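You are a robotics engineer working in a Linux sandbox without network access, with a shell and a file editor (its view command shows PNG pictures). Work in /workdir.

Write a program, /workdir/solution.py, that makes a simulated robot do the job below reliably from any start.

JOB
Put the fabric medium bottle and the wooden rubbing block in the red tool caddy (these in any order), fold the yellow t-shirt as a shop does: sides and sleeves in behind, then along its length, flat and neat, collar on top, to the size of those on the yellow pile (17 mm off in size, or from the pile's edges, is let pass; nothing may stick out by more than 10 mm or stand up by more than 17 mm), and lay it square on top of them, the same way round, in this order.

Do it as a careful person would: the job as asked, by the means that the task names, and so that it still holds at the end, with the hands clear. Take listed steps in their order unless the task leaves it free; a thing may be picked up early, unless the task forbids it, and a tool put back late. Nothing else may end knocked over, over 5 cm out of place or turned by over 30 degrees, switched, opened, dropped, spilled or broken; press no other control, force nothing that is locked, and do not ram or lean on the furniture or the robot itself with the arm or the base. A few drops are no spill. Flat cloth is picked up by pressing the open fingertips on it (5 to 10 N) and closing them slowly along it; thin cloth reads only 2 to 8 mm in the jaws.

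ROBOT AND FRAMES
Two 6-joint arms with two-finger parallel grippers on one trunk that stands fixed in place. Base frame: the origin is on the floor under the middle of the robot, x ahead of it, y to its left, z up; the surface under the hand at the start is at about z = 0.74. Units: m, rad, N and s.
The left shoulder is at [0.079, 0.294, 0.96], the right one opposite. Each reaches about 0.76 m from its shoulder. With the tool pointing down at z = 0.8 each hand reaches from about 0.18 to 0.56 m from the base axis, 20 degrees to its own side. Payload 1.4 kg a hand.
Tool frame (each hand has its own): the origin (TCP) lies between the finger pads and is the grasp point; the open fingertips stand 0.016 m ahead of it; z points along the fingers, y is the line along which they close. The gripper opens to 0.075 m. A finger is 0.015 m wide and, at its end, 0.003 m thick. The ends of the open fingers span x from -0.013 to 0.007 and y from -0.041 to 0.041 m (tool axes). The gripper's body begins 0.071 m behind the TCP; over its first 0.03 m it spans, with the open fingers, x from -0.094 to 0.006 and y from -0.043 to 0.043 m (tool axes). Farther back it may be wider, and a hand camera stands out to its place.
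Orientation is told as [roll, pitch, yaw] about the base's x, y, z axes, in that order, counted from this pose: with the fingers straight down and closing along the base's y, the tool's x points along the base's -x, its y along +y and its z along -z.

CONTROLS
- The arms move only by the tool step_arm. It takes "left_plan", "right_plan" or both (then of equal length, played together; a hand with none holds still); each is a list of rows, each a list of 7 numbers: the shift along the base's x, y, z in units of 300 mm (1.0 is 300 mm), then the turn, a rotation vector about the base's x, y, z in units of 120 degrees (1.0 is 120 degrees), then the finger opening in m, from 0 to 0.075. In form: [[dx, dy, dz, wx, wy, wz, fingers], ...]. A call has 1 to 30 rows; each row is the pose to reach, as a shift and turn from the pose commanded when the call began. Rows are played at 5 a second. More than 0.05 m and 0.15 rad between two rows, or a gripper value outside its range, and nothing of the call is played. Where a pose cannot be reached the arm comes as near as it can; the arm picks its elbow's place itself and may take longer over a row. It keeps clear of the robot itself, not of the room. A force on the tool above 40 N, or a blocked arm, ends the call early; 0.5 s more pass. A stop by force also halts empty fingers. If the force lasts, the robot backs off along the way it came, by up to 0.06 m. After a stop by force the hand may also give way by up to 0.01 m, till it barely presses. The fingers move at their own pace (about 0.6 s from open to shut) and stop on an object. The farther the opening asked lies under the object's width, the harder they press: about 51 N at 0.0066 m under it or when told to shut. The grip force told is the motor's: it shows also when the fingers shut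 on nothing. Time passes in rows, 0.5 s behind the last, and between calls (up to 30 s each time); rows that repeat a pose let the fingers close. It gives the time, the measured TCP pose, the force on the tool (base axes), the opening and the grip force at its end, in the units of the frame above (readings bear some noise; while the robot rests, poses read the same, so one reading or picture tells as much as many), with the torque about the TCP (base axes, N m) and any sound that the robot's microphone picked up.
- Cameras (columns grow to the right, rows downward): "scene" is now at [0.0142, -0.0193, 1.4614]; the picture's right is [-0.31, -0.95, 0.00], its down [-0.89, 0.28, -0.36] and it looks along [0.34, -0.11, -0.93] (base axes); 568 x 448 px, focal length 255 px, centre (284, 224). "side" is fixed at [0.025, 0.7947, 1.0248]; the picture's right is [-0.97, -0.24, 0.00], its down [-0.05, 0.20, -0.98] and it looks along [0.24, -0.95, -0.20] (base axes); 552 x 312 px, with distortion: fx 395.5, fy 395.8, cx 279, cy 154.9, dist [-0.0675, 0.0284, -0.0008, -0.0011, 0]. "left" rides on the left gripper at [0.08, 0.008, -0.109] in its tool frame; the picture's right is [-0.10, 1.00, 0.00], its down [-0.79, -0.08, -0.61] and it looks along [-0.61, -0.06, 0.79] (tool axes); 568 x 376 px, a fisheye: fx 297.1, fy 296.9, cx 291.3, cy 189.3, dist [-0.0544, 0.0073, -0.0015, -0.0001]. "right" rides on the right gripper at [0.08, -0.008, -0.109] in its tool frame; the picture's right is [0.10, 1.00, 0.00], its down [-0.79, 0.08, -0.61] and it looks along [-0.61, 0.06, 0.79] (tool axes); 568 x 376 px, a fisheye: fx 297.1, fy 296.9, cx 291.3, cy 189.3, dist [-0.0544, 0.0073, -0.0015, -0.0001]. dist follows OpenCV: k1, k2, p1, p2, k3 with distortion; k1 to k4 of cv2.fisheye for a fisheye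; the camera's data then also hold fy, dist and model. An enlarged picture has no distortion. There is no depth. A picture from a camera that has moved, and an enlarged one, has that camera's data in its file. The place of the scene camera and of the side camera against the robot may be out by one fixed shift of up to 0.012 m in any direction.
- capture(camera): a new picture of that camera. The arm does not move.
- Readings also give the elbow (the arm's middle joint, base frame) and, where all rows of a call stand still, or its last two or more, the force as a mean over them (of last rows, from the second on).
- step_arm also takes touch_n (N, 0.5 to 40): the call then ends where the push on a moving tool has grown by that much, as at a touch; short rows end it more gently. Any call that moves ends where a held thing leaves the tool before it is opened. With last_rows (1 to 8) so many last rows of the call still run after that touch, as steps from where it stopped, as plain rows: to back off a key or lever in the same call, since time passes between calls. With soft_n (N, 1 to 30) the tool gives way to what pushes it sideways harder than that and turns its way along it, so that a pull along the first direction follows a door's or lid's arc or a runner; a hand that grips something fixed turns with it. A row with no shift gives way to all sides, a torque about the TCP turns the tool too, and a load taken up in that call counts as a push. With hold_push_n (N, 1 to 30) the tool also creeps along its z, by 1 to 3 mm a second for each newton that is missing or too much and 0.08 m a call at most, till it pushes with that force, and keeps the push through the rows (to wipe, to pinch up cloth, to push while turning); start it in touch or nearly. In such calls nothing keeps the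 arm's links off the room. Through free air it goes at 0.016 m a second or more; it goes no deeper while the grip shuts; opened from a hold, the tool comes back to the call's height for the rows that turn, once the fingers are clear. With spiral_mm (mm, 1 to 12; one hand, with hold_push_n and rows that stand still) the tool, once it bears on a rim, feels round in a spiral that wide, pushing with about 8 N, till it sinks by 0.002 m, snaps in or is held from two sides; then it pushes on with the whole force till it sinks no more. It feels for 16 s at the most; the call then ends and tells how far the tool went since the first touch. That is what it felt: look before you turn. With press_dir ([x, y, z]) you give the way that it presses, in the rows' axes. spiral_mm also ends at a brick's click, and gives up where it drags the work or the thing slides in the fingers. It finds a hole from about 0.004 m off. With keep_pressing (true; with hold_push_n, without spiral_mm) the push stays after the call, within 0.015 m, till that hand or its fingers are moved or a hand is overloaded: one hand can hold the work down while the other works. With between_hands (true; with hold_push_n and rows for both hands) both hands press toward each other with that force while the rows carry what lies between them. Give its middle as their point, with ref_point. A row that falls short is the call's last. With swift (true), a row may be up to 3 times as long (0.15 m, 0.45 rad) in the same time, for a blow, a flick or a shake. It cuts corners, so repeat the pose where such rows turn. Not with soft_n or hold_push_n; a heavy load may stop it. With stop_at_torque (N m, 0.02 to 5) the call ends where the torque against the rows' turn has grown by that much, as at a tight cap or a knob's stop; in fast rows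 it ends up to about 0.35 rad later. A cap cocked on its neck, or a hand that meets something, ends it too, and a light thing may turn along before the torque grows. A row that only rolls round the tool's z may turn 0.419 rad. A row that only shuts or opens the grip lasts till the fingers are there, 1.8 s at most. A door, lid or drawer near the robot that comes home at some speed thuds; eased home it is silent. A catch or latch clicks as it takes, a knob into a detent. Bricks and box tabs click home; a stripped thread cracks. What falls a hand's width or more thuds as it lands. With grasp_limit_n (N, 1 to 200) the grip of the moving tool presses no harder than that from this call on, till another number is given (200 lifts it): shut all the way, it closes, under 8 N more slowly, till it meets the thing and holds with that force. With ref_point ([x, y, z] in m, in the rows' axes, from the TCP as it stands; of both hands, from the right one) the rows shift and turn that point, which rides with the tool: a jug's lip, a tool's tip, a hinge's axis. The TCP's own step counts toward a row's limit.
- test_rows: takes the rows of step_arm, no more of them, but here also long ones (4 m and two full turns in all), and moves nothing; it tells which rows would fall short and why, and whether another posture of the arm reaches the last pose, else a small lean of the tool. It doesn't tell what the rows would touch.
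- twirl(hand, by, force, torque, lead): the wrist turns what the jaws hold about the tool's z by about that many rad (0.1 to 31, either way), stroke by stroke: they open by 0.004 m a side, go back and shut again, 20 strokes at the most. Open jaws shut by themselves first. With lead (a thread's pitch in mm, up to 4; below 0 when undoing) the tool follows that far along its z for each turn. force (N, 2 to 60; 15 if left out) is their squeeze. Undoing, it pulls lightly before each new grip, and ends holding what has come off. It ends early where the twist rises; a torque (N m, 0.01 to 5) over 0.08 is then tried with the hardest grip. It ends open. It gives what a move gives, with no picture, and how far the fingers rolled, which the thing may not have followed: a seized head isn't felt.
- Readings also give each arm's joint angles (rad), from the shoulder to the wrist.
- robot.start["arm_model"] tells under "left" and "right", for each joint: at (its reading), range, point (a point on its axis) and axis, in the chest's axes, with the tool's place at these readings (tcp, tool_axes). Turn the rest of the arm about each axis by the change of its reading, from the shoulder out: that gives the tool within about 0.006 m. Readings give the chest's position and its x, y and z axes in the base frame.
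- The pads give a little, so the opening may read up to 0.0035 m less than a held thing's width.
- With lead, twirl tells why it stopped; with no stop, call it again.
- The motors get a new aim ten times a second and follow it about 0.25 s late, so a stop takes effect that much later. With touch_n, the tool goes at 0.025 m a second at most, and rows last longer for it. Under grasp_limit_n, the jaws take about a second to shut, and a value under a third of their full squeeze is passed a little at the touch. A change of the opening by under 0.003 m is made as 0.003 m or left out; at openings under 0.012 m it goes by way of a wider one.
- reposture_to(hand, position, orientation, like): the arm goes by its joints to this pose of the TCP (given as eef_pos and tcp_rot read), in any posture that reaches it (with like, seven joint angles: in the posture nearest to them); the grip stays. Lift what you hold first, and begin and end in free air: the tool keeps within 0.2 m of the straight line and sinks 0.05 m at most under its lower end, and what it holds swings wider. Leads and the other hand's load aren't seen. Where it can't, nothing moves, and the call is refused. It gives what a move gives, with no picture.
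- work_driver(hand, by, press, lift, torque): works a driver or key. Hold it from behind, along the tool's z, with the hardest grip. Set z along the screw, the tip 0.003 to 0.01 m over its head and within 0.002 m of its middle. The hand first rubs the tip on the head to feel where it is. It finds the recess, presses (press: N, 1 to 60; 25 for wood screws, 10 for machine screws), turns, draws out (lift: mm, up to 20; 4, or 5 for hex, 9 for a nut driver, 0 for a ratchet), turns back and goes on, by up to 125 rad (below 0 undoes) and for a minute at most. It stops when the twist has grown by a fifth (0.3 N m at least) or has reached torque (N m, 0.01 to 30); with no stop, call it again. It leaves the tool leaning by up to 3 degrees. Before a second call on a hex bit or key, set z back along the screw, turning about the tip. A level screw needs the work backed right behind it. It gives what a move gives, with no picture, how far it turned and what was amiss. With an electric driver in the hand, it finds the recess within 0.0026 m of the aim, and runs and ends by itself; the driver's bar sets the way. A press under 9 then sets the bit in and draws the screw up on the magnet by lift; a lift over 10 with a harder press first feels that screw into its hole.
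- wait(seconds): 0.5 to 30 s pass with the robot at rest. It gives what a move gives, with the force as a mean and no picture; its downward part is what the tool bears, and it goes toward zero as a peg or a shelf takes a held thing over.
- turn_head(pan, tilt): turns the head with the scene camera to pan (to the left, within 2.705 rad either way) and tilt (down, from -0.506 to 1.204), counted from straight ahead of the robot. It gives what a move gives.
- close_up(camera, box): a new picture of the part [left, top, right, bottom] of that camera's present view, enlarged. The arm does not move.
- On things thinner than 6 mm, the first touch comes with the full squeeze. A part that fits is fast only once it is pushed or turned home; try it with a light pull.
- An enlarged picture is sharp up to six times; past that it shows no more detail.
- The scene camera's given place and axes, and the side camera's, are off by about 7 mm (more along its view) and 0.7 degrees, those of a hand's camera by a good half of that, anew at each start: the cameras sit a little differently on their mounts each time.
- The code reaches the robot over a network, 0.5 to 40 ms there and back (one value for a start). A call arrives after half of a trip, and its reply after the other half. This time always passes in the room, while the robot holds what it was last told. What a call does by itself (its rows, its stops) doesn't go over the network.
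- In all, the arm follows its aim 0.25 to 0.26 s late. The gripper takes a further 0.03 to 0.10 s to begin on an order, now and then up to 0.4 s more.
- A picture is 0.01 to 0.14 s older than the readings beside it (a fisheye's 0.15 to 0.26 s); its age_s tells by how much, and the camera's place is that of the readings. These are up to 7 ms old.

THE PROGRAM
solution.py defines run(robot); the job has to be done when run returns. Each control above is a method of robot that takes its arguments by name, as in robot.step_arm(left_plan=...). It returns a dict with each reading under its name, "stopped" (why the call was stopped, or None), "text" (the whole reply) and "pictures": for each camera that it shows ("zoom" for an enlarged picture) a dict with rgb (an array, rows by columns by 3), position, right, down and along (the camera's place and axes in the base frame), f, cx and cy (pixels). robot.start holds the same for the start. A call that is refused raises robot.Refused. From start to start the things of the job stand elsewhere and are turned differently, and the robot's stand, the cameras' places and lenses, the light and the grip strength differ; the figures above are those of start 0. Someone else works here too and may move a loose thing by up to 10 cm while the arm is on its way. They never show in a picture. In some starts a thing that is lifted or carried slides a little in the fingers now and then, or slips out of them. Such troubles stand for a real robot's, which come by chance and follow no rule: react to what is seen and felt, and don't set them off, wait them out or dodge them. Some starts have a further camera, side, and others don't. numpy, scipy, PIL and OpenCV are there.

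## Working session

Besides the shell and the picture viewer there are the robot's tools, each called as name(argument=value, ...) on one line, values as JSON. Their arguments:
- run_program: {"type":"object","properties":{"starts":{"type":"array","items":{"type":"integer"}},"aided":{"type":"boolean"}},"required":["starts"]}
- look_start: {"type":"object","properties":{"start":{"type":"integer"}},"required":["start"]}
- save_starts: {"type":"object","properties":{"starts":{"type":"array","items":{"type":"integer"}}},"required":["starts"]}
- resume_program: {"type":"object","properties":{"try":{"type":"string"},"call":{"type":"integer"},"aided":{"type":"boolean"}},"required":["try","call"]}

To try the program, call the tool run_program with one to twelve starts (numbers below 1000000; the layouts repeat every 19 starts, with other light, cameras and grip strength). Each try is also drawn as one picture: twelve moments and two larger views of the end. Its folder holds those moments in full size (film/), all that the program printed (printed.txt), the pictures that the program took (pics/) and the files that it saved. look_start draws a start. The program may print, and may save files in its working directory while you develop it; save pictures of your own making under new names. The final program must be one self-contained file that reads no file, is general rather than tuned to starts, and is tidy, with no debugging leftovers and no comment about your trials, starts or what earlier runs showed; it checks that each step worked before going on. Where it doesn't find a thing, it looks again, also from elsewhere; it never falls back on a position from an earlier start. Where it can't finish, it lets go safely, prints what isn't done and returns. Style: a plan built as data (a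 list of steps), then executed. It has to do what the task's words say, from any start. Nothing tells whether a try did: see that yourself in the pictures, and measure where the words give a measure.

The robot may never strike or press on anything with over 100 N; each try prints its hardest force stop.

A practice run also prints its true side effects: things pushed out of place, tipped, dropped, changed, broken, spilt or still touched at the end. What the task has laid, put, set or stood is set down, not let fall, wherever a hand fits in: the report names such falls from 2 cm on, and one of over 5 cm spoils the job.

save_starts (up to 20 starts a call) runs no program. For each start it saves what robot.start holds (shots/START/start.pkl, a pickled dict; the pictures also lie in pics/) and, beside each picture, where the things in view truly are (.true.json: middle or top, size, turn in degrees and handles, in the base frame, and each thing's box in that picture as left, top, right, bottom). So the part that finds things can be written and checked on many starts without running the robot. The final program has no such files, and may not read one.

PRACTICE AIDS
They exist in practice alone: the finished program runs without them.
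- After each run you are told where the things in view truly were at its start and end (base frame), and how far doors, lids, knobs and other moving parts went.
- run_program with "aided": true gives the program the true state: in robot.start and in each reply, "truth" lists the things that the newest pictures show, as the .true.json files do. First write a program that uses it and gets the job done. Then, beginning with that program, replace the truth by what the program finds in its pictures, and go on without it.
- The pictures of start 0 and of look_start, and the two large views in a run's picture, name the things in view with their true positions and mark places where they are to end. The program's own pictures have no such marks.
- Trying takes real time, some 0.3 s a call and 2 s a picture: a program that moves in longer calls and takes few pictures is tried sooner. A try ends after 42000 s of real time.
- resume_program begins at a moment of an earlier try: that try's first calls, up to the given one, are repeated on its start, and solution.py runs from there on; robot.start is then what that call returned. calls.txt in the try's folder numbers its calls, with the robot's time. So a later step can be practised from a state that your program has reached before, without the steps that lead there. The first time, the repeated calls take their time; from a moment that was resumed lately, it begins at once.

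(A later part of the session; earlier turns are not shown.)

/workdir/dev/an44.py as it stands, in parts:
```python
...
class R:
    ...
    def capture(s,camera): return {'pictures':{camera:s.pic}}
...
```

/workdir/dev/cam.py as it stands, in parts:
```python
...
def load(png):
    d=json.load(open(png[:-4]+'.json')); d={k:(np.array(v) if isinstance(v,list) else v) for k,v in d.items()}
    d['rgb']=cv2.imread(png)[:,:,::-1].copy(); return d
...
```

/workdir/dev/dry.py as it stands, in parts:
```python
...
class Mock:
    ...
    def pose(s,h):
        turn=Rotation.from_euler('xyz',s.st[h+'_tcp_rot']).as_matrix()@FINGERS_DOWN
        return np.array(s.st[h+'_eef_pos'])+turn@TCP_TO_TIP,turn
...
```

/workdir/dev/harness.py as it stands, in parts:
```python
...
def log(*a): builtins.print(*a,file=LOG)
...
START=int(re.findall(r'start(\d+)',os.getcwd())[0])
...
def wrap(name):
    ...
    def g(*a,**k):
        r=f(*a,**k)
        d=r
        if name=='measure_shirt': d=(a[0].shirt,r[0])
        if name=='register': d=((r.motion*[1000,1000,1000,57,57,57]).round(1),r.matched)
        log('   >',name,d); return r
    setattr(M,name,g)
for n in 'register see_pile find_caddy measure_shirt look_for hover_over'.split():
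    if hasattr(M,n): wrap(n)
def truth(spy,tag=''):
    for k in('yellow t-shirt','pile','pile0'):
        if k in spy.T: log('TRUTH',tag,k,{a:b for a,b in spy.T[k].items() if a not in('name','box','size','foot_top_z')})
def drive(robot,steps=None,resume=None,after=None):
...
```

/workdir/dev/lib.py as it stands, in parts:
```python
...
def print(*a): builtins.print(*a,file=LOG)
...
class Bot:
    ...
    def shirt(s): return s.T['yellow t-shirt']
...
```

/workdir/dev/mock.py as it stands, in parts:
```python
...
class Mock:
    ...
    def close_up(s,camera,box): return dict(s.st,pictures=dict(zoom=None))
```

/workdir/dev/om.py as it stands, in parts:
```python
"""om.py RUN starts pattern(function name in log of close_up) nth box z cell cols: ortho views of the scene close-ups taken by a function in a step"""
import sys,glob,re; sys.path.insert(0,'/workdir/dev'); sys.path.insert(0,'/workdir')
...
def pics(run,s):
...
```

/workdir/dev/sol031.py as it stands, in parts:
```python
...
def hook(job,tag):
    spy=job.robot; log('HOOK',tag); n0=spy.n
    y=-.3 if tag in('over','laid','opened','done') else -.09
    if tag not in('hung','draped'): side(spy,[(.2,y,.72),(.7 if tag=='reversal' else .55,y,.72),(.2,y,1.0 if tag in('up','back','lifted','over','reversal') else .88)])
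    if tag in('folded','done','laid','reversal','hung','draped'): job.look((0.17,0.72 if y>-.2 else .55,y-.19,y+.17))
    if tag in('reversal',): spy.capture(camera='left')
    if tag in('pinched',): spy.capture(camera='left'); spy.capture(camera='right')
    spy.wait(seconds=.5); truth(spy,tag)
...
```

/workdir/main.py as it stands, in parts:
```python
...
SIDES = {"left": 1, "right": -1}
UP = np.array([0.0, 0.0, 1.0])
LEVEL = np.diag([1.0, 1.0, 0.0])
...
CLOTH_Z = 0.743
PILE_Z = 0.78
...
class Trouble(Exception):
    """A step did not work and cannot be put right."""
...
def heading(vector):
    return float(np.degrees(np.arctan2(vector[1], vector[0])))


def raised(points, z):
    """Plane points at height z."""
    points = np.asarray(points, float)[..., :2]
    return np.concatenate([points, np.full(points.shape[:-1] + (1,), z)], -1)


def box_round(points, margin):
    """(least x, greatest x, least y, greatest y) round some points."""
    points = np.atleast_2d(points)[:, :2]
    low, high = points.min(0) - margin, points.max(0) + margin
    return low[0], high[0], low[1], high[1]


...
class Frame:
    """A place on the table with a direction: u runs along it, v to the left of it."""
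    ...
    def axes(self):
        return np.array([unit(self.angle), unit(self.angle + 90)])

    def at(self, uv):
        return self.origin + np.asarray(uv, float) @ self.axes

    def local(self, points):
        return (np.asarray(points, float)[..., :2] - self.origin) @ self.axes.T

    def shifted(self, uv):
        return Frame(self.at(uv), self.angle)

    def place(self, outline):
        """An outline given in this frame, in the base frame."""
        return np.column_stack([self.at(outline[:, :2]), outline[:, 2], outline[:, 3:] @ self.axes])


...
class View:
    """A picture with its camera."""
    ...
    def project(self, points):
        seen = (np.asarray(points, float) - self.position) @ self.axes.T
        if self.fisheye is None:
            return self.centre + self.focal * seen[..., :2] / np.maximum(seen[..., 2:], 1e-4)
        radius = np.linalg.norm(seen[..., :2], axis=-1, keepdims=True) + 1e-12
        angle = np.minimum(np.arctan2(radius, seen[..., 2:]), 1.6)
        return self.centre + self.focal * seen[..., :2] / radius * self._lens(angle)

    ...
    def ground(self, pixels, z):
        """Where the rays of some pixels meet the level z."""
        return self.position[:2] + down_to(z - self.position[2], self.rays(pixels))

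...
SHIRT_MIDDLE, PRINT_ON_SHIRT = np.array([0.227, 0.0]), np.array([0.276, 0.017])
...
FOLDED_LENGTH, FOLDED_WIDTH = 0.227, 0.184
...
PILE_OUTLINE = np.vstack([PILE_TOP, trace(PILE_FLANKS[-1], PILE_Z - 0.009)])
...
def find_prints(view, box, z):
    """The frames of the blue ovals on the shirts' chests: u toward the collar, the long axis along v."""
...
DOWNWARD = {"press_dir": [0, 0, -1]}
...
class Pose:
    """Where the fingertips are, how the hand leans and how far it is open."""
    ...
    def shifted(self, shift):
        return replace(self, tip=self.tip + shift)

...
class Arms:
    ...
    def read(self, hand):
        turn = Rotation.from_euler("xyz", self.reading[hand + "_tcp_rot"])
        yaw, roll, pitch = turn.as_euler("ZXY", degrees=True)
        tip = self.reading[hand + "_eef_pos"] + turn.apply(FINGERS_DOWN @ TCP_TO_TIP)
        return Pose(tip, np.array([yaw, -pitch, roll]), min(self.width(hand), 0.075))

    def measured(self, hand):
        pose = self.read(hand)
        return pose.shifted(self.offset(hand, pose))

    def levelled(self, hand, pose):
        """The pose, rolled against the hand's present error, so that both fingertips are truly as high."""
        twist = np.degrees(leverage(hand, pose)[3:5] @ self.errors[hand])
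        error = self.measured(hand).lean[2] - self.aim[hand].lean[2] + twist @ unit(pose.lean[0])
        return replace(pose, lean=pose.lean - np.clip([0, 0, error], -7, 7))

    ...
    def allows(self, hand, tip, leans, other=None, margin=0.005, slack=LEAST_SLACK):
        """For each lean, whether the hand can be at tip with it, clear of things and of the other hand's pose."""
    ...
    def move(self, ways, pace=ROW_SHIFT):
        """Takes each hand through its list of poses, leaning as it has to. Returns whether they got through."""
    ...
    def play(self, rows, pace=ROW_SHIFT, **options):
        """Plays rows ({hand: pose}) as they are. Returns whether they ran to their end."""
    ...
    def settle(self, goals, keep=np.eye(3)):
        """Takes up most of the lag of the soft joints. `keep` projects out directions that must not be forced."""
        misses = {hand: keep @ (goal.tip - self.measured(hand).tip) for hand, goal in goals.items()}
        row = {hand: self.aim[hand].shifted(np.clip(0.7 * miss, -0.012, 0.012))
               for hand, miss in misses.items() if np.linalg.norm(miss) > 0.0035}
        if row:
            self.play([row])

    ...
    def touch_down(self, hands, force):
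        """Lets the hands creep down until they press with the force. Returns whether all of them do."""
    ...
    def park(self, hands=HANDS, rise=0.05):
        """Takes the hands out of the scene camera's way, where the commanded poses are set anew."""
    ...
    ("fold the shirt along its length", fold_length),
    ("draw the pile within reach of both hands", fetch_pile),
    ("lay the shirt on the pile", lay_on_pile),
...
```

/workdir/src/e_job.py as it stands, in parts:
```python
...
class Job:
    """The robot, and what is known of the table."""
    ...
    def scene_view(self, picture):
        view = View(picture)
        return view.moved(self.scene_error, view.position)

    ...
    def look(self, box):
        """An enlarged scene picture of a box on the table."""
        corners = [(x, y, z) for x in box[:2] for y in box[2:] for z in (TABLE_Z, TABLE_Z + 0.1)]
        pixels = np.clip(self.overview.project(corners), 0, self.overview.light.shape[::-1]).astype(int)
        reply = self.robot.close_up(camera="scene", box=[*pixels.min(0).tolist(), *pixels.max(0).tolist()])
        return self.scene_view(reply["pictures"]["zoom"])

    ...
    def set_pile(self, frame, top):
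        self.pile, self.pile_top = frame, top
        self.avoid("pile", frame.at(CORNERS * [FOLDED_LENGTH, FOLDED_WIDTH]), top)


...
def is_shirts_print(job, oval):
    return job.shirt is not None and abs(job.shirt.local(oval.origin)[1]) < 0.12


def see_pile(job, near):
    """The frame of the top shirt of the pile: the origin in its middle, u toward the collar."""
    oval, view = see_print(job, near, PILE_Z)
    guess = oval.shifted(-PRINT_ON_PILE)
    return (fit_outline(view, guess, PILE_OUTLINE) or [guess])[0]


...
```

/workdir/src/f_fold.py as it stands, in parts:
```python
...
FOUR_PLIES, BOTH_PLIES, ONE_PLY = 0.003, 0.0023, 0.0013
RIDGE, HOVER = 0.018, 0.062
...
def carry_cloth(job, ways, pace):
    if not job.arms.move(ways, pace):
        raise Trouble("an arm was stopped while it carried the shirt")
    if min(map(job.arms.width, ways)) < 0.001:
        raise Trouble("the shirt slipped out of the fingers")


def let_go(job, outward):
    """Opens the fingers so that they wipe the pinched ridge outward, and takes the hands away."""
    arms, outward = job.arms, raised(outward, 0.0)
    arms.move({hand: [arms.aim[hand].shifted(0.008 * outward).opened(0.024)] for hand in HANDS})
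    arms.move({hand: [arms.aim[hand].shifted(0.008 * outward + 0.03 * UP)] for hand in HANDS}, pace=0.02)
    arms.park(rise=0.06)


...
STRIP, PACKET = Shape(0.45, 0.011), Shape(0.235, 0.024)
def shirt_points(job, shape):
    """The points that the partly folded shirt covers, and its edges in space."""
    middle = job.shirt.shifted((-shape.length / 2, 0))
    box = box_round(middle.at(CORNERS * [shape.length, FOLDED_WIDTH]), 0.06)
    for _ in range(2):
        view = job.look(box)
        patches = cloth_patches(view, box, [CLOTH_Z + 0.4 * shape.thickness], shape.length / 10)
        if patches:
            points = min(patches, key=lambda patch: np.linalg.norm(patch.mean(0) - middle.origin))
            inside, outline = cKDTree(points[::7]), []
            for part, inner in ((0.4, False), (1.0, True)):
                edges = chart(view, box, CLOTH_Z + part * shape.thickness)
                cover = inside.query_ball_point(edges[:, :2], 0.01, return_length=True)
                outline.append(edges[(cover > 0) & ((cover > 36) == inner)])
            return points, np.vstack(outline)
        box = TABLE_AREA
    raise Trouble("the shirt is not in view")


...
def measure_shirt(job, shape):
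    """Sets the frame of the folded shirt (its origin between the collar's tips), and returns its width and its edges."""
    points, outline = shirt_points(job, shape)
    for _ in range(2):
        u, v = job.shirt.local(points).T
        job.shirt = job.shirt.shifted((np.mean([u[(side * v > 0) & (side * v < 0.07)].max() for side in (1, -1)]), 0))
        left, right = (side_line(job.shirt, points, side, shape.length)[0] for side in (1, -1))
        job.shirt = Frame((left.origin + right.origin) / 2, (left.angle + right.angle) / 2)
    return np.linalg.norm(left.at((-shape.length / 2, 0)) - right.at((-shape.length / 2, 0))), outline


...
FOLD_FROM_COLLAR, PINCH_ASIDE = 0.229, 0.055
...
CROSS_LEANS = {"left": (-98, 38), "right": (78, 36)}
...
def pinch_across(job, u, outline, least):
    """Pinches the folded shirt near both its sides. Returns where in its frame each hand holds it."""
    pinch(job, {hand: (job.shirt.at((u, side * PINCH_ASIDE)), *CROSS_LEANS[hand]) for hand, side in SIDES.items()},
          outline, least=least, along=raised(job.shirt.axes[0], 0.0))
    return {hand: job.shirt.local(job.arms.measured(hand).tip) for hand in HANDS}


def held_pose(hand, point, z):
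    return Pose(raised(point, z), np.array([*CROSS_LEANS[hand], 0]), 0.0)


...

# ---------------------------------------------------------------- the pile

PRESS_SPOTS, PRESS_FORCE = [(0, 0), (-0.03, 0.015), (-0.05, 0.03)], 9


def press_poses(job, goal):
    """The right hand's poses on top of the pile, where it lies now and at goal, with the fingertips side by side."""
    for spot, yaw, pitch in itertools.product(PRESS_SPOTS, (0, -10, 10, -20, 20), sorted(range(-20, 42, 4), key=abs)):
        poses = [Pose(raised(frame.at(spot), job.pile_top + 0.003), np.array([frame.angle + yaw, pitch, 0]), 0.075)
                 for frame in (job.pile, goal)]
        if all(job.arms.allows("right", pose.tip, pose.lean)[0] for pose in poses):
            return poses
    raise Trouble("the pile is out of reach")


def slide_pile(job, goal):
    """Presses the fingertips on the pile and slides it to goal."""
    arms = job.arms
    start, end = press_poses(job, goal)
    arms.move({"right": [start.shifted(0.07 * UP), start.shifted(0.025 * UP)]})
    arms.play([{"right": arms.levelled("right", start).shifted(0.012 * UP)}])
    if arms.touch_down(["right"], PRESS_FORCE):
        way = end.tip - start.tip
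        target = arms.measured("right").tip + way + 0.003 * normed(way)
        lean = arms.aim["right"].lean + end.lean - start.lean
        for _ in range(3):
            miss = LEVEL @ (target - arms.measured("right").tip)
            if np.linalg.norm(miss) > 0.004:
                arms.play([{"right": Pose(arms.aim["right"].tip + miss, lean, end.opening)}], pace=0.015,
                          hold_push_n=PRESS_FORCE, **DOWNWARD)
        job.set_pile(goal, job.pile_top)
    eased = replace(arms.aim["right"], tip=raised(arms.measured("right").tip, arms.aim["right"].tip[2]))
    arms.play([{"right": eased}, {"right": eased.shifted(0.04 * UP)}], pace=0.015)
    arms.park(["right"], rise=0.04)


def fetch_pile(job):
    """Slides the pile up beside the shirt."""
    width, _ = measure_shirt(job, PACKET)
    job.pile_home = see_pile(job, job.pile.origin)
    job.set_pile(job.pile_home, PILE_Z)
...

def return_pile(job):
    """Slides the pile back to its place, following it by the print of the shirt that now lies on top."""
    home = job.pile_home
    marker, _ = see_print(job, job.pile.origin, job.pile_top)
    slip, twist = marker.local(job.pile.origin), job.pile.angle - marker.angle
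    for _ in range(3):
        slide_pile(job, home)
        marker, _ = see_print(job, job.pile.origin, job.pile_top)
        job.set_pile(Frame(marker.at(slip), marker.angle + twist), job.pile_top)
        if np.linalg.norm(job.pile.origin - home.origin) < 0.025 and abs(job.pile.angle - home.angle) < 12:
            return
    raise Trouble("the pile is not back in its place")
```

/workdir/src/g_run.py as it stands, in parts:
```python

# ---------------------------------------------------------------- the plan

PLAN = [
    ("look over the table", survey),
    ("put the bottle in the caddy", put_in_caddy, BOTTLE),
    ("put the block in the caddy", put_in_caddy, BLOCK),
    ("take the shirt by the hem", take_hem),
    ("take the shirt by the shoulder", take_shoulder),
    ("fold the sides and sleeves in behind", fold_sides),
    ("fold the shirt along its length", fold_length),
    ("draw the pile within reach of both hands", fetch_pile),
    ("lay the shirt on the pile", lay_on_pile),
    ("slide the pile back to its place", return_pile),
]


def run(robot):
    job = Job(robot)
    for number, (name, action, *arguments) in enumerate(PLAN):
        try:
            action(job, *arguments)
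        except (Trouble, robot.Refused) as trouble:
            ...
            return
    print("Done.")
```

View /workdir/dev/t.png

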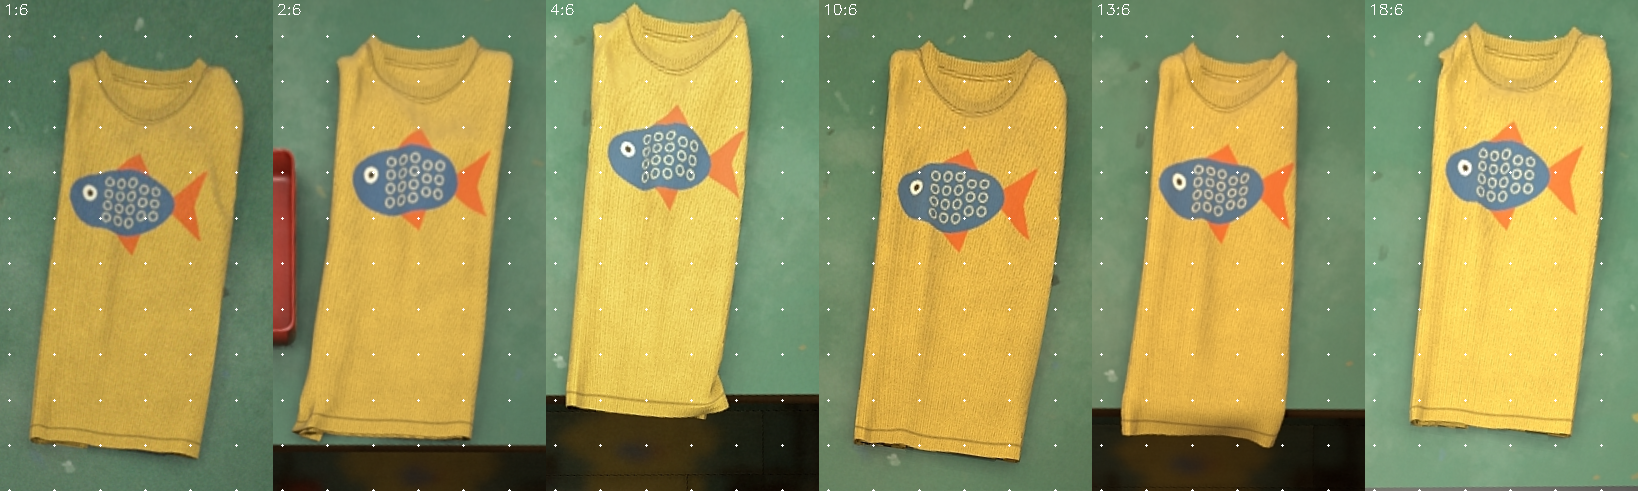

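```bash
cd /workdir; mkdir -p dev/src_031; cp src/*.py dev/src_031/; cat dev/dry.py dev/dry_stubs.py; grep -n "saved" runs/031_start10/log.txt runs/031_start1/log.txt; sed -n '/^PUSH_LEANS/,/^def fetch/p' dev/src_021/f_fold.py | head -120
```

```text
"""kinematic dry run of the cloth steps with vision stubbed"""
import sys,pickle,time; sys.path[:0]=['/workdir/dev','/workdir']
import numpy as np, main as M
from main import *
np.set_printoptions(precision=3,suppress=True,linewidth=190)
XY=[(.193,-.14),(.243,-.19),(.293,-.29),(.193,-.19),(.343,-.14),(.193,-.19),(.243,-.14),(.293,-.19),(.293,-.24),(.343,-.19),(.243,-.19),(.243,-.24),(.193,-.24),(.343,-.14),(.293,-.29),(.243,-.24),(.293,-.14),(.193,-.24),(.193,-.09)]
P=[(.338,-.506,10),(.424,-.567,-5),(.425,-.682,3),(.321,-.572,14),(.444,-.469,-2),(.379,-.571,-4),(.395,-.537,-5),(.44,-.583,-4),(.416,-.618,8),(.498,-.587,1),(.368,-.542,-5),(.406,-.611,10),(.345,-.611,5),(.501,-.533,5),(.483,-.669,-10),(.394,-.614,-16),(.391,-.537,-1),(.324,-.644,5),(.404,-.485,-1)]
LAY={k:XY[k]+P[k] for k in range(19)}; LAY[98]=(.343,-.24,.51,-.64,8); LAY[99]=(.293,-.29,.49,-.69,-12)
V='-v' in sys.argv; Q='-q' in sys.argv
class Mock:
    class Refused(Exception): pass
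    def __init__(s):
        s.start=pickle.load(open('/workdir/shots/0/start.pkl','rb')); s.st=dict(s.start,stopped=None,text=''); s.t=0; s.reset()
    def reset(s): s.stat=dict(slackL=9,slackR=9,gap=9,room=9,turn=0)
    def pose(s,h):
        turn=Rotation.from_euler('xyz',s.st[h+'_tcp_rot']).as_matrix()@FINGERS_DOWN
        return np.array(s.st[h+'_eef_pos'])+turn@TCP_TO_TIP,turn
    def test_rows(s,**k): return {'text':'every row is in reach'}
    def reposture_to(s,hand,position,orientation,like):
        s.st[hand+'_eef_pos']=np.array(position); s.st[hand+'_tcp_rot']=np.array(orientation); s.cmd.pop(hand,None); return dict(s.st)
    cmd={}
    def step_arm(s,**kw):
        hs=[h for h in HANDS if h+'_plan' in kw]; base={h:(np.array(s.st[h+'_eef_pos'])-s.cmd.pop(h,0)*UP,Rotation.from_euler('xyz',s.st[h+'_tcp_rot'])) for h in hs}
        n=len(kw[hs[0]+'_plan'])
        for i in range(n):
            for h in hs:
                r=kw[h+'_plan'][i]; p=base[h][0]+np.array(r[:3])*.3; R=Rotation.from_rotvec(np.array(r[3:6])*np.radians(120))*base[h][1]
                prev=np.array(kw[h+'_plan'][i-1]) if i else np.zeros(7)
                assert np.linalg.norm(np.array(r[:3])-prev[:3])*.3<.05,(h,i)
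                turn=(R*Rotation.from_euler('xyz',s.st[h+'_tcp_rot']).inv()).magnitude(); assert turn<.15,turn
                s.st[h+'_eef_pos']=p; s.st[h+'_tcp_rot']=R.as_euler('xyz'); s.st[h+'_width']=max(r[6],.003); s.st[h+'_wrist_force']=[0,0,12]
                if 'hold_push_n' in kw: s.st[h+'_eef_pos']=p+((job.pile_top+.003 if action.__name__ in('fetch_pile','return_pile') else .7475)-s.pose(h)[0][2])*UP; s.cmd[h]=.006
            sh={h:arm_shape(h,s.pose(h)[0],s.pose(h)[1][None]) for h in HANDS}
            gap=(np.linalg.norm(sh['left'][0][0][:,None]-sh['right'][0][0],axis=2)-ARM_ROOM-ARM_ROOM[:,None]).min()
            room=min((np.linalg.norm((q:=sh[h][0][0][-len(PART_ROOM):])-np.clip(q,lo,hi),axis=1)-PART_ROOM).min() for h in HANDS for nm,(lo,hi) in [*job.arms.obstacles.items(),('p',PLATFORM)] if nm!='pile')
            for k,v in dict(slackL=sh['left'][1][0],slackR=sh['right'][1][0],gap=gap,room=room).items(): s.stat[k]=min(s.stat[k],round(float(v),3))
            if V and (i%3==2 or i==n-1 or min(sh[h][1][0] for h in hs)<.005):
                job.arms.reading=s.st; print('   ',*[f"{h[0]} {job.arms.measured(h).tip} {job.arms.measured(h).lean.round()} {s.st[h+'_width']:.3f}" for h in hs],round(gap,3),round(room,3),[round(float(sh[h][1][0]),3) for h in hs])
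        s.t+=n*.2+.5; return dict(s.st)
M.print=lambda *a:None
exec(open('/workdir/dev/dry_stubs.py').read())
for k in [int(a) for a in sys.argv[1:] if a[0]!='-'] or LAY:
    x0,yc,px,py,pa=LAY[k]; m=Mock(); job=Job(m); job.arms.park(rise=0)
    job.shirt=Frame(np.array([x0,yc]),0.); job.table_edge=x0-.045; job.pile_home=Frame(np.array([px,py]),pa); job.set_pile(job.pile_home,PILE_Z)
    job.arms.obstacles['wall']=((-1,-2,0),(2,yc-.542,2)); job.avoid('caddy',np.array([x0+.155,yc+.385])+CORNERS*CADDY_SIZE,.78)
    job.avoid('bottle',np.array([x0+.105,yc+.393])+CORNERS*.024,.844)
    job.sight=lambda *a:None; job.hook=lambda *a:None
    print('==',k,LAY[k])
    for name,action,*a in PLAN[3:]:
        m.reset(); t0=m.t; c0=time.process_time()
        if V: print(name)
        try: action(job,*a)
        except Trouble as e: print('  TROUBLE',name,e); break
        st=m.stat
        if not Q or min(st['slackL'],st['slackR'])<.012 or st['gap']<-.005 or st['room']<-.003:
            print(f'  {action.__name__:15s} t={m.t-t0:.0f} cpu={time.process_time()-c0:.1f}',m.stat,*([job.pile.origin,round(job.pile.angle)] if 'pile' in action.__name__ else [job.arms.aim[h].tip for h in HANDS]+[job.arms.aim[h].lean.round() for h in HANDS] if 'take' in action.__name__ else []))
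M.locate_shirt=lambda job,g,o:(g,None); M.measure_shirt=lambda job,shape:(.184,np.zeros((0,5))); M.see_pile=lambda job,near:job.pile
M.see_print=lambda job,near,z:(job.pile,None)
runs/031_start10/log.txt:28:saved 0 at call 17
runs/031_start10/log.txt:59:saved 1 at call 40
runs/031_start10/log.txt:90:saved 2 at call 63
runs/031_start10/log.txt:108:saved 3 at call 75
runs/031_start10/log.txt:126:saved 4 at call 86
runs/031_start10/log.txt:167:saved 5 at call 109
runs/031_start10/log.txt:240:saved 6 at call 150
runs/031_start10/log.txt:265:saved 7 at call 166
runs/031_start10/log.txt:350:saved 8 at call 208
runs/031_start1/log.txt:28:saved 0 at call 17
runs/031_start1/log.txt:59:saved 1 at call 40
runs/031_start1/log.txt:93:saved 2 at call 65
runs/031_start1/log.txt:111:saved 3 at call 77
runs/031_start1/log.txt:128:saved 4 at call 87
runs/031_start1/log.txt:169:saved 5 at call 110
runs/031_start1/log.txt:242:saved 6 at call 150
runs/031_start1/log.txt:267:saved 7 at call 166
runs/031_start1/log.txt:378:saved 8 at call 226
PUSH_LEANS = {1: [(90, -12), (-90, 44)], -1: [(-90, 0)]}
PUSH_GAP, PUSH_DOWN = 0.02, 4


def stroke(job, goal, side, lean, changes, nearer):
    """The right hand's poses, as far as it reaches, for pushing the pile to goal, and where the pile then is.

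    Where the hand has to turn or roll, its fingers close up, so that both tips stay near the pile's foot.
    """
    pile, poses, reached = job.pile, [], job.pile
    way = pile.local(goal.origin)
    contact = (-nearer or -0.055 * np.clip(way[0] / max(abs(way[1]), 0.01), -0.5, 0.5), side * FOLDED_WIDTH / 2)
    frames = [pile.shifted((0, side * PUSH_GAP))] + [
        Frame(pile.at(part * way), pile.angle + part * (goal.angle - pile.angle))
        for part in np.linspace(0, 1, 2 + int(abs(way[1]) / 0.015))]
    for frame in frames:
        job.set_pile(frame if poses else pile, job.pile_top)
        square = Pose(raised(frame.at(contact), TABLE_Z + 0.01), np.array([frame.angle + lean[0], lean[1], 0]), 0.075)
        pose = job.arms.posture("right", square, changes, slack=0.016)
        if pose is None:
            break
        askew = np.sin(np.radians(abs(pose.lean - square.lean)[::2].max()))
        poses.append(pose.opened(min(0.075, 0.011 / max(askew, 0.01))))
        reached = job.pile
    job.set_pile(pile, job.pile_top)
    return poses, reached


def push_pile(job, goal, side):
    """Slides the pile toward goal with the fingertips on the table against its foot. Returns whether the hand could."""
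    arms = job.arms
    changes = [PUSH_CHANGES, CRAMPED_CHANGES] if side < 0 else [PUSH_CHANGES[:9]]
    for nearer in (0.0, 0.015, 0.03, 0.045):
        poses, end = max((stroke(job, goal, side, *way, nearer) for way in itertools.product(PUSH_LEANS[side], changes)),
                         key=lambda found: len(found[0]))
        if len(poses) > 2:
            break
        goal = job.pile.shifted((0, -side * 0.06))
    else:
        return False
    arms.move({"right": [poses[0].shifted(raised((0, 0.02), 0.085))]})
    if side < 0:
        job.sight("right", job.pile.place(PILE_OUTLINE))
    arms.move({"right": [poses[0].shifted(0.055 * UP)]}, pace=0.015)
    arms.settle({"right": poses[0]}, keep=LEVEL)
    arms.play([{"right": replace(poses[0], tip=arms.aim["right"].tip - 0.045 * UP)}], pace=0.012)
    if arms.touch_down(["right"], PINCH_PUSH) and arms.measured("right").tip[2] < TABLE_Z + 0.03:
        level = arms.aim["right"].tip[2] - poses[0].tip[2]
        arms.play([{"right": pose.shifted(level * UP)} for pose in poses[1:]], hold_push_n=PUSH_DOWN, **DOWNWARD)
        job.set_pile(end, job.pile_top)
        arms.play([{"right": arms.aim["right"].shifted(raised(0.02 * side * end.axes[1], 0.012))}])
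    arms.park(["right"], rise=0.09)
    return True


def fetch_pile(job):
```

```bash
cd /workdir; python3 - <<'E'
import re
s=open('src/f_fold.py').read()
a=s.index('# ---------------------------------------------------------------- the pile')
b=s.index('def return_pile')
new='''# ---------------------------------------------------------------- the pile

PILE_SPOTS, PILE_PRESS = [(0, 0), (-0.03, 0.015), (-0.05, 0.03)], 9
PACKET_SPOTS, PACKET_PRESS = [(-0.12, 0), (-0.135, 0), (-0.15, 0)], 5
PRINT_FROM_COLLAR = PRINT_ON_SHIRT - (STRIP.length, 0)
WORKING_ANGLE, WORKING_GAP = -3.0, 0.03


def press_poses(job, frames, spots, z):
    """The right hand's poses on one spot of a thing as it goes through some frames, with the fingertips side by side."""
    for spot, yaw, pitch in itertools.product(spots, (0, -10, 10, -20, 20), sorted(range(-20, 42, 4), key=abs)):
        poses = [Pose(raised(frame.at(spot), z), np.array([frame.angle + yaw, pitch, 0]), 0.075) for frame in frames]
        if all(job.arms.allows("right", pose.tip, pose.lean)[0] for pose in poses):
            return poses
    raise Trouble("a shirt is out of reach")


def slide(job, poses, force):
    """Presses the fingertips on what lies at the first pose and slides it through the others."""
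    arms, start = job.arms, poses[0]
    arms.move({"right": [start.shifted(0.08 * UP), start.shifted(0.035 * UP)]})
    arms.play([{"right": arms.levelled("right", start).shifted(0.012 * UP)}])
    if arms.touch_down(["right"], force):
        offset, twist = arms.measured("right").tip - start.tip, arms.aim["right"].lean - start.lean
        for end in poses[1:]:
            for _ in range(3 if end is poses[-1] else 1):
                miss = LEVEL @ (end.tip + offset - arms.measured("right").tip)
                if np.linalg.norm(miss) > 0.004:
                    arms.play([{"right": Pose(arms.aim["right"].tip + miss, end.lean + twist, end.opening)}], pace=0.02,
                              hold_push_n=force, **DOWNWARD)
    eased = replace(arms.aim["right"], tip=raised(arms.measured("right").tip, arms.aim["right"].tip[2]))
    arms.play([{"right": eased}, {"right": eased.shifted(0.05 * UP)}], pace=0.015)
    arms.park(["right"], rise=0.04)


def measure_packet(job):
    """Sets the frame of the folded shirt by the collar's tips and the print. Returns its length and its edges."""
    points, outline, view = shirt_points(job, PACKET)
    ovals = list(find_prints(view, box_round(points, 0.0), CLOTH_Z + PACKET.thickness))
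    if not ovals:
        raise Trouble("the shirt does not lie face up")
    frame = Frame(ovals[0].origin, job.shirt.angle).shifted(-PRINT_FROM_COLLAR)
    for _ in range(2):
        u, v = frame.local(points).T
        tips = np.array([points[np.where(abs(side * v - 0.055) < 0.025, u, -1).argmax()] for side in (1, -1)])
        middle = view.ground(view.project(raised(tips.mean(0), CLOTH_Z + 0.4 * PACKET.thickness)), CLOTH_Z + 0.003)
        frame = Frame(middle, heading(middle - ovals[0].origin) + 180 - heading(PRINT_FROM_COLLAR))
    job.shirt = frame
    u, v = frame.local(points).T
    return -np.mean([u[abs(v - side * PINCH_ASIDE) < 0.008].min() for side in (1, -1)]), outline


def working_place(job):
    """Where the pile is put for the shirt to be laid on it: near the robot, within reach of both hands."""
    y = min(-0.06, job.arms.obstacles["caddy"][0][1] - 0.125)
    return Frame(np.array([max(0.35, job.table_edge + 0.06), y]), WORKING_ANGLE)


def push_shirt_out(job):
    """Slides the folded shirt outward, to make room for the pile between it and the robot."""
    length, _ = measure_packet(job)
    for _ in range(3):
        goal = working_place(job).shifted((FOLDED_LENGTH / 2 + WORKING_GAP + length, 0))
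        slide(job, press_poses(job, [job.shirt, goal], PACKET_SPOTS, CLOTH_Z + 0.012), PACKET_PRESS)
        job.shirt = goal
        length, job.shirt_edges = measure_packet(job)
        job.shirt_length = length
        job.hook("pushed")
        if np.linalg.norm(job.shirt.origin - goal.origin) < 0.02 and abs(job.shirt.angle - goal.angle) < 7:
            return
    raise Trouble("the shirt does not slide")


def fetch_pile(job):
    """Slides the pile in line with the shirt, behind its fold."""
    job.pile_home = see_pile(job, job.pile.origin)
    job.set_pile(job.pile_home, PILE_Z)
    goal = job.shirt.shifted((-job.shirt_length - WORKING_GAP - FOLDED_LENGTH / 2, 0))
    for _ in range(4):
        beside = [goal.shifted((0, -0.22))] if goal.local(job.pile.origin)[1] < -0.25 else []
        slide(job, press_poses(job, [job.pile, *beside, goal], PILE_SPOTS, PILE_Z + 0.003), PILE_PRESS)
        job.set_pile(see_pile(job, goal.origin), PILE_Z)
        if np.linalg.norm(job.pile.origin - goal.origin) < 0.014 and abs(job.pile.angle - goal.angle) < 6:
            return
    raise Trouble("the pile does not come within reach of both hands")


FOLD_PINCH, DRAG_TILT = 0.01, 15


def lay_on_pile(job):
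    """Takes the folded shirt by its fold and draws it up onto the pile, which pulls both its halves straight."""
    arms, pile, length = job.arms, job.pile, job.shirt_length
    held = pinch_across(job, FOLD_PINCH - length, np.vstack([job.shirt_edges, pile.place(PILE_OUTLINE)]), FOUR_PLIES)
    print("held", held)
    job.hook("pinched")
    ways = {}
    for hand, side in SIDES.items():
        u, v = held[hand] + (0, 0.002 * side)
        ways[hand] = [held_pose(hand, job.shirt.at((u - back, v)), CLOTH_Z + height, tilt)
                      for back, height, tilt in ((0.002, 0.035, 0), (0.025, 0.075, DRAG_TILT))]
        ways[hand] += [held_pose(hand, pile.at((length / 2 + u + RIDGE + short, v)), PILE_Z + height, DRAG_TILT)
                       for short, height in ((0.14, 0.04), (0.04, 0.034), (0.0, 0.016))]
    carry_cloth(job, {hand: way[:3] for hand, way in ways.items()}, 0.02)
    job.hook("over")
    carry_cloth(job, {hand: way[3:] for hand, way in ways.items()}, 0.02)
    arms.settle({hand: way[-1] for hand, way in ways.items()})
    job.hook("laid")
    let_go(job, -pile.axes[0])
    job.shirt = pile.shifted((length / 2, 0))
    job.set_pile(pile, PILE_Z + 0.022)
    job.hook("done")


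'''
s=s[:a]+new+s[b:]
s=s.replace('''def held_pose(hand, point, z):
    return Pose(raised(point, z), np.array([*CROSS_LEANS[hand], 0]), 0.0)''','''def held_pose(hand, point, z, tilt=0):
    """A pose of a hand that holds the shirt across; a tilt swings its fingertips toward the collar."""
    return Pose(raised(point, z), np.array([*CROSS_LEANS[hand], SIDES[hand] * tilt]), 0.0)''')
s=s.replace("return points, np.vstack(outline)\n","return points, np.vstack(outline), view\n").replace("    points, outline = shirt_points(job, shape)\n","    points, outline, _ = shirt_points(job, shape)\n")
s=s.replace("        slide_pile(job, home)\n","        slide(job, press_poses(job, [job.pile, home], PILE_SPOTS, job.pile_top), PILE_PRESS)\n")
open('src/f_fold.py','w').write(s)
s=open('src/e_job.py').read()
s=s.replace("return job.shirt is not None and abs(job.shirt.local(oval.origin)[1]) < 0.12","return np.linalg.norm(job.shirt.local(oval.origin) - [PRINT_ON_SHIRT, PRINT_FROM_COLLAR], axis=1).min() < 0.08")
open('src/e_job.py','w').write(s)
s=open('src/g_run.py').read()
s=s.replace('''    ("draw the pile within''','''    ("slide the shirt outward", push_shirt_out),
    ("draw the pile within''')
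open('src/g_run.py','w').write(s)
E
sh dev/build.sh
cat > dev/dry_stubs.py <<'E'
M.locate_shirt=lambda job,g,o:(g,None); M.measure_shirt=lambda job,shape:(.184,np.zeros((0,5))); M.see_pile=lambda job,near:Frame(near,job.pile.angle if np.allclose(near,job.pile.origin) else job.shirt.angle)
M.see_print=lambda job,near,z:(job.pile,None); M.measure_packet=lambda job:(.232,np.zeros((0,5)))
E
sed -i "s/for name,action,\*a in PLAN\[3:\]:/for name,action,*a in PLAN[3:10]:/" dev/dry.py
python3 dev/dry.py 10 2 13; python3 dev/dry.py -q 2>&1 | grep -v "^==" | cut -c1-150 | sort | uniq | head -40
cat > dev/an51.py <<'E'
import sys,pickle; sys.path[:0]=['/workdir/dev','/workdir']
from om import *
import main as M
for s in '1,2,4,10,13,18'.split(','):
    d=pickle.load(open(f'/workdir/runs/031_start{s}/state6.pkl','rb'))
    job=M.Job.__new__(M.Job); job.__dict__.update(d)
    f=[p for p,e in pics('031',s) if e[0]=='7' and e[3:]==('close_up','scene')][0]
    job.look=lambda box: job.scene_view(load(f))
    L,_=M.measure_packet(job)
    t=[l for l in open(f'/workdir/runs/031_start{s}/log.txt') if l.startswith('TRUTH folded yellow')][0]
    print(s,job.shirt,round(L,3),'neck',job.shirt.at((-.0156,0)).round(3),t[t.index('neck'):].strip())
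E
python3 dev/an51.py
```

```text
== 10 (0.243, -0.19, 0.368, -0.542, -5)
  take_hem        t=9 cpu=0.2 {'slackL': 0.045, 'slackR': 0.095, 'gap': 0.139, 'room': 0.004, 'turn': 0} [ 0.257 -0.092  0.751] [ 0.42 -0.42  1.28] [  0.   0. -10.] [-15.  80.   0.]
  take_shoulder   t=8 cpu=0.1 {'slackL': 0.112, 'slackR': 0.023, 'gap': 0.025, 'room': 0.009, 'turn': 0} [ 0.257 -0.092  0.751] [ 0.621 -0.092  0.742] [  0.   0. -10.] [ 0. 31.  0.]
  fold_sides      t=18 cpu=1.5 {'slackL': 0.022, 'slackR': 0.022, 'gap': 0.005, 'room': 0.005, 'turn': 0}
  fold_length     t=22 cpu=0.7 {'slackL': 0.023, 'slackR': 0.022, 'gap': 0.042, 'room': 0.0, 'turn': 0}
  push_shirt_out  t=15 cpu=0.3 {'slackL': 0.172, 'slackR': 0.024, 'gap': 0.283, 'room': 0.011, 'turn': 0}
  fetch_pile      t=17 cpu=0.2 {'slackL': 0.172, 'slackR': 0.08, 'gap': 0.302, 'room': 0.074, 'turn': 0} [ 0.35 -0.06] -3
  lay_on_pile     t=20 cpu=0.6 {'slackL': 0.024, 'slackR': 0.097, 'gap': 0.043, 'room': 0.003, 'turn': 0} [ 0.35 -0.06] -3
== 2 (0.293, -0.29, 0.425, -0.682, 3)
  take_hem        t=10 cpu=0.2 {'slackL': 0.023, 'slackR': 0.095, 'gap': 0.093, 'room': 0.001, 'turn': 0} [ 0.285 -0.181  0.755] [ 0.42 -0.42  1.28] [-36.  20. -22.] [-15.  80.   0.]
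  take_shoulder   t=8 cpu=0.1 {'slackL': 0.09, 'slackR': 0.022, 'gap': 0.025, 'room': 0.001, 'turn': 0} [ 0.285 -0.181  0.755] [ 0.649 -0.181  0.742] [-36.  20. -22.] [ 0. 31.  0.]
  fold_sides      t=19 cpu=2.0 {'slackL': 0.027, 'slackR': 0.022, 'gap': 0.003, 'room': 0.0, 'turn': 0}
  fold_length     t=22 cpu=0.8 {'slackL': 0.022, 'slackR': 0.023, 'gap': 0.03, 'room': 0.0, 'turn': 0}
  push_shirt_out  t=14 cpu=0.3 {'slackL': 0.171, 'slackR': 0.03, 'gap': 0.299, 'room': 0.024, 'turn': 0}
  fetch_pile      t=18 cpu=0.3 {'slackL': 0.171, 'slackR': 0.024, 'gap': 0.316, 'room': 0.022, 'turn': 0} [ 0.35  -0.095] -3
  lay_on_pile     t=20 cpu=0.6 {'slackL': 0.022, 'slackR': 0.097, 'gap': 0.025, 'room': -0.0, 'turn': 0} [ 0.35  -0.095] -3
== 13 (0.343, -0.14, 0.501, -0.533, 5)
  take_hem        t=10 cpu=0.5 {'slackL': 0.022, 'slackR': 0.095, 'gap': 0.236, 'room': 0.007, 'turn': 0} [0.239 0.013 0.751] [ 0.42 -0.42  1.28] [  0.   0. -10.] [-15.  80.   0.]
  take_shoulder   t=9 cpu=0.2 {'slackL': 0.205, 'slackR': 0.025, 'gap': 0.026, 'room': 0.009, 'turn': 0} [0.239 0.013 0.751] [0.603 0.013 0.744] [  0.   0. -10.] [ 0. 41.  0.]
  fold_sides      t=17 cpu=1.3 {'slackL': 0.023, 'slackR': 0.022, 'gap': 0.004, 'room': 0.001, 'turn': 0}
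  fold_length     t=22 cpu=0.8 {'slackL': 0.022, 'slackR': 0.022, 'gap': 0.043, 'room': 0.0, 'turn': 0}
  push_shirt_out  t=15 cpu=0.3 {'slackL': 0.172, 'slackR': 0.024, 'gap': 0.291, 'room': 0.026, 'turn': 0}
  fetch_pile      t=17 cpu=0.3 {'slackL': 0.172, 'slackR': 0.024, 'gap': 0.298, 'room': 0.051, 'turn': 0} [ 0.358 -0.06 ] -3
  lay_on_pile     t=20 cpu=0.6 {'slackL': 0.025, 'slackR': 0.097, 'gap': 0.043, 'room': 0.011, 'turn': 0} [ 0.358 -0.06 ] -3
  lay_on_pile     t=20 cpu=0.8 {'slackL': 0.024, 'slackR': 0.097, 'gap': 0.024, 'room': -0.007, 'turn': 0} [ 0.35 -0.06] -3
  lay_on_pile     t=20 cpu=1.2 {'slackL': 0.024, 'slackR': 0.097, 'gap': 0.024, 'room': -0.007, 'turn': 0} [ 0.35 -0.06] -3
1 Frame(origin=array([ 0.48073449, -0.09582886]), angle=-8.043337417851859) 0.24 neck [ 0.465 -0.094] neck': [0.475, -0.095, 0.742]}
2 Frame(origin=array([ 0.48558377, -0.11459845]), angle=-9.281781008462616) 0.238 neck [ 0.47  -0.112] neck': [0.468, -0.108, 0.742]}
4 Frame(origin=array([ 0.49399843, -0.10590232]), angle=-8.24041575388182) 0.243 neck [ 0.479 -0.104] neck': [0.484, -0.094, 0.742]}
10 Frame(origin=array([ 0.46917194, -0.0954202 ]), angle=-6.137034929952506) 0.233 neck [ 0.454 -0.094] neck': [0.457, -0.091, 0.742]}
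13 Frame(origin=array([ 0.47761924, -0.0991864 ]), angle=-6.210541572784706) 0.235 neck [ 0.462 -0.097] neck': [0.466, -0.094, 0.742]}
18 Frame(origin=array([ 0.47469787, -0.0805894 ]), angle=-2.7811397031367164) 0.235 neck [ 0.459 -0.08 ] neck': [0.461, -0.079, 0.742]}
```

```bash
cd /workdir; cat > dev/sol032.py <<'E'
import sys; sys.path.insert(0,'/workdir/dev')
from harness import *
def side(spy,pts):
    if 'sv' not in spy.__dict__:
        try: spy.sv=M.View(spy.capture(camera='side')['pictures']['side'])
        except spy.Refused: spy.sv=None
    if spy.sv is None: return
    px=spy.sv.project(np.array(pts)); lo=np.maximum(px.min(0),0).astype(int); hi=np.minimum(px.max(0),(552,312)).astype(int)
    spy.close_up(camera='side',box=[*lo.tolist(),*hi.tolist()])
def hook(job,tag):
    spy=job.robot; log('HOOK',tag)
    y=-.07; a,b=(.44,.76) if tag in('pushed','pinched') else (.2,.66) if tag=='over' else (.2,.52)
    side(spy,[(a,y+.1,.73),(b,y+.1,.73),(a,y-.1,.88),(b,y-.1,.88)])
    if tag in('folded','done','laid'): job.look((.17,.55,y-.17,y+.17))
    spy.wait(seconds=.5); truth(spy,tag)
M.Job.hook=hook
def run(robot):
    drive(robot,steps=[7,8,9],resume=f'/workdir/runs/031_start{START}/state6.pkl')
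E
cp dev/sol032.py solution.py; sed -i "s/'register see_pile find_caddy measure_shirt/'register see_pile find_caddy measure_packet measure_shirt/; s/if name=='measure_shirt'/if name in('measure_shirt','measure_packet')/" dev/harness.py
```

```text
(no output)
```

resume_program(try="031_start10", call=150, aided=true)

```text
start 10: the program ran to its end; ended at 261 s after 95 calls; force stops 0; side effects: tee pile was pushed out of place; picture: runs/032_start10/film.png
truly, at the start (base frame, m): fabric medium bottle middle [0.328, 0.014, 0.79], turned -85.0 degrees; tool caddy top [0.398, 0.195, 0.744], turned -90.0 degrees; wooden rubbing block middle [0.43, 0.013, 0.757], turned -71.0 degrees; yellow t-shirt middle [0.474, -0.19, 0.742], its own corners (two of the hem, then the upper outer ends) [[0.243, -0.023, 0.742], [0.243, -0.356, 0.742], [0.589, -0.442, 0.743], [0.589, 0.062, 0.743]], the middle of its top edge [0.677, -0.19, 0.742], 100% lying open; red tool caddy middle [0.398, 0.195, 0.76], turned -90.0 degrees; folded yellow t-shirt middle [0.368, -0.542, 0.771], turned -95.0 degrees; folded yellow t-shirt middle [0.378, -0.544, 0.75], turned -98.0 degrees
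truly, at the end (base frame, m): fabric medium bottle middle [0.355, 0.208, 0.794], turned -62.0 degrees; tool caddy top [0.398, 0.195, 0.744], turned -90.0 degrees; wooden rubbing block middle [0.434, 0.196, 0.761], turned -77.0 degrees; yellow t-shirt middle [0.609, -0.066, 0.754], its own corners (two of the hem, then the upper outer ends) [[0.631, -0.032, 0.741], [0.621, -0.103, 0.741], [0.659, -0.059, 0.742], [0.663, -0.1, 0.751]], the middle of its top edge [0.727, -0.082, 0.742], 30% lying open; red tool caddy middle [0.398, 0.195, 0.76], turned -90.0 degrees
FAILED at 9 Trouble('the fingers get no hold on the shirt')
```

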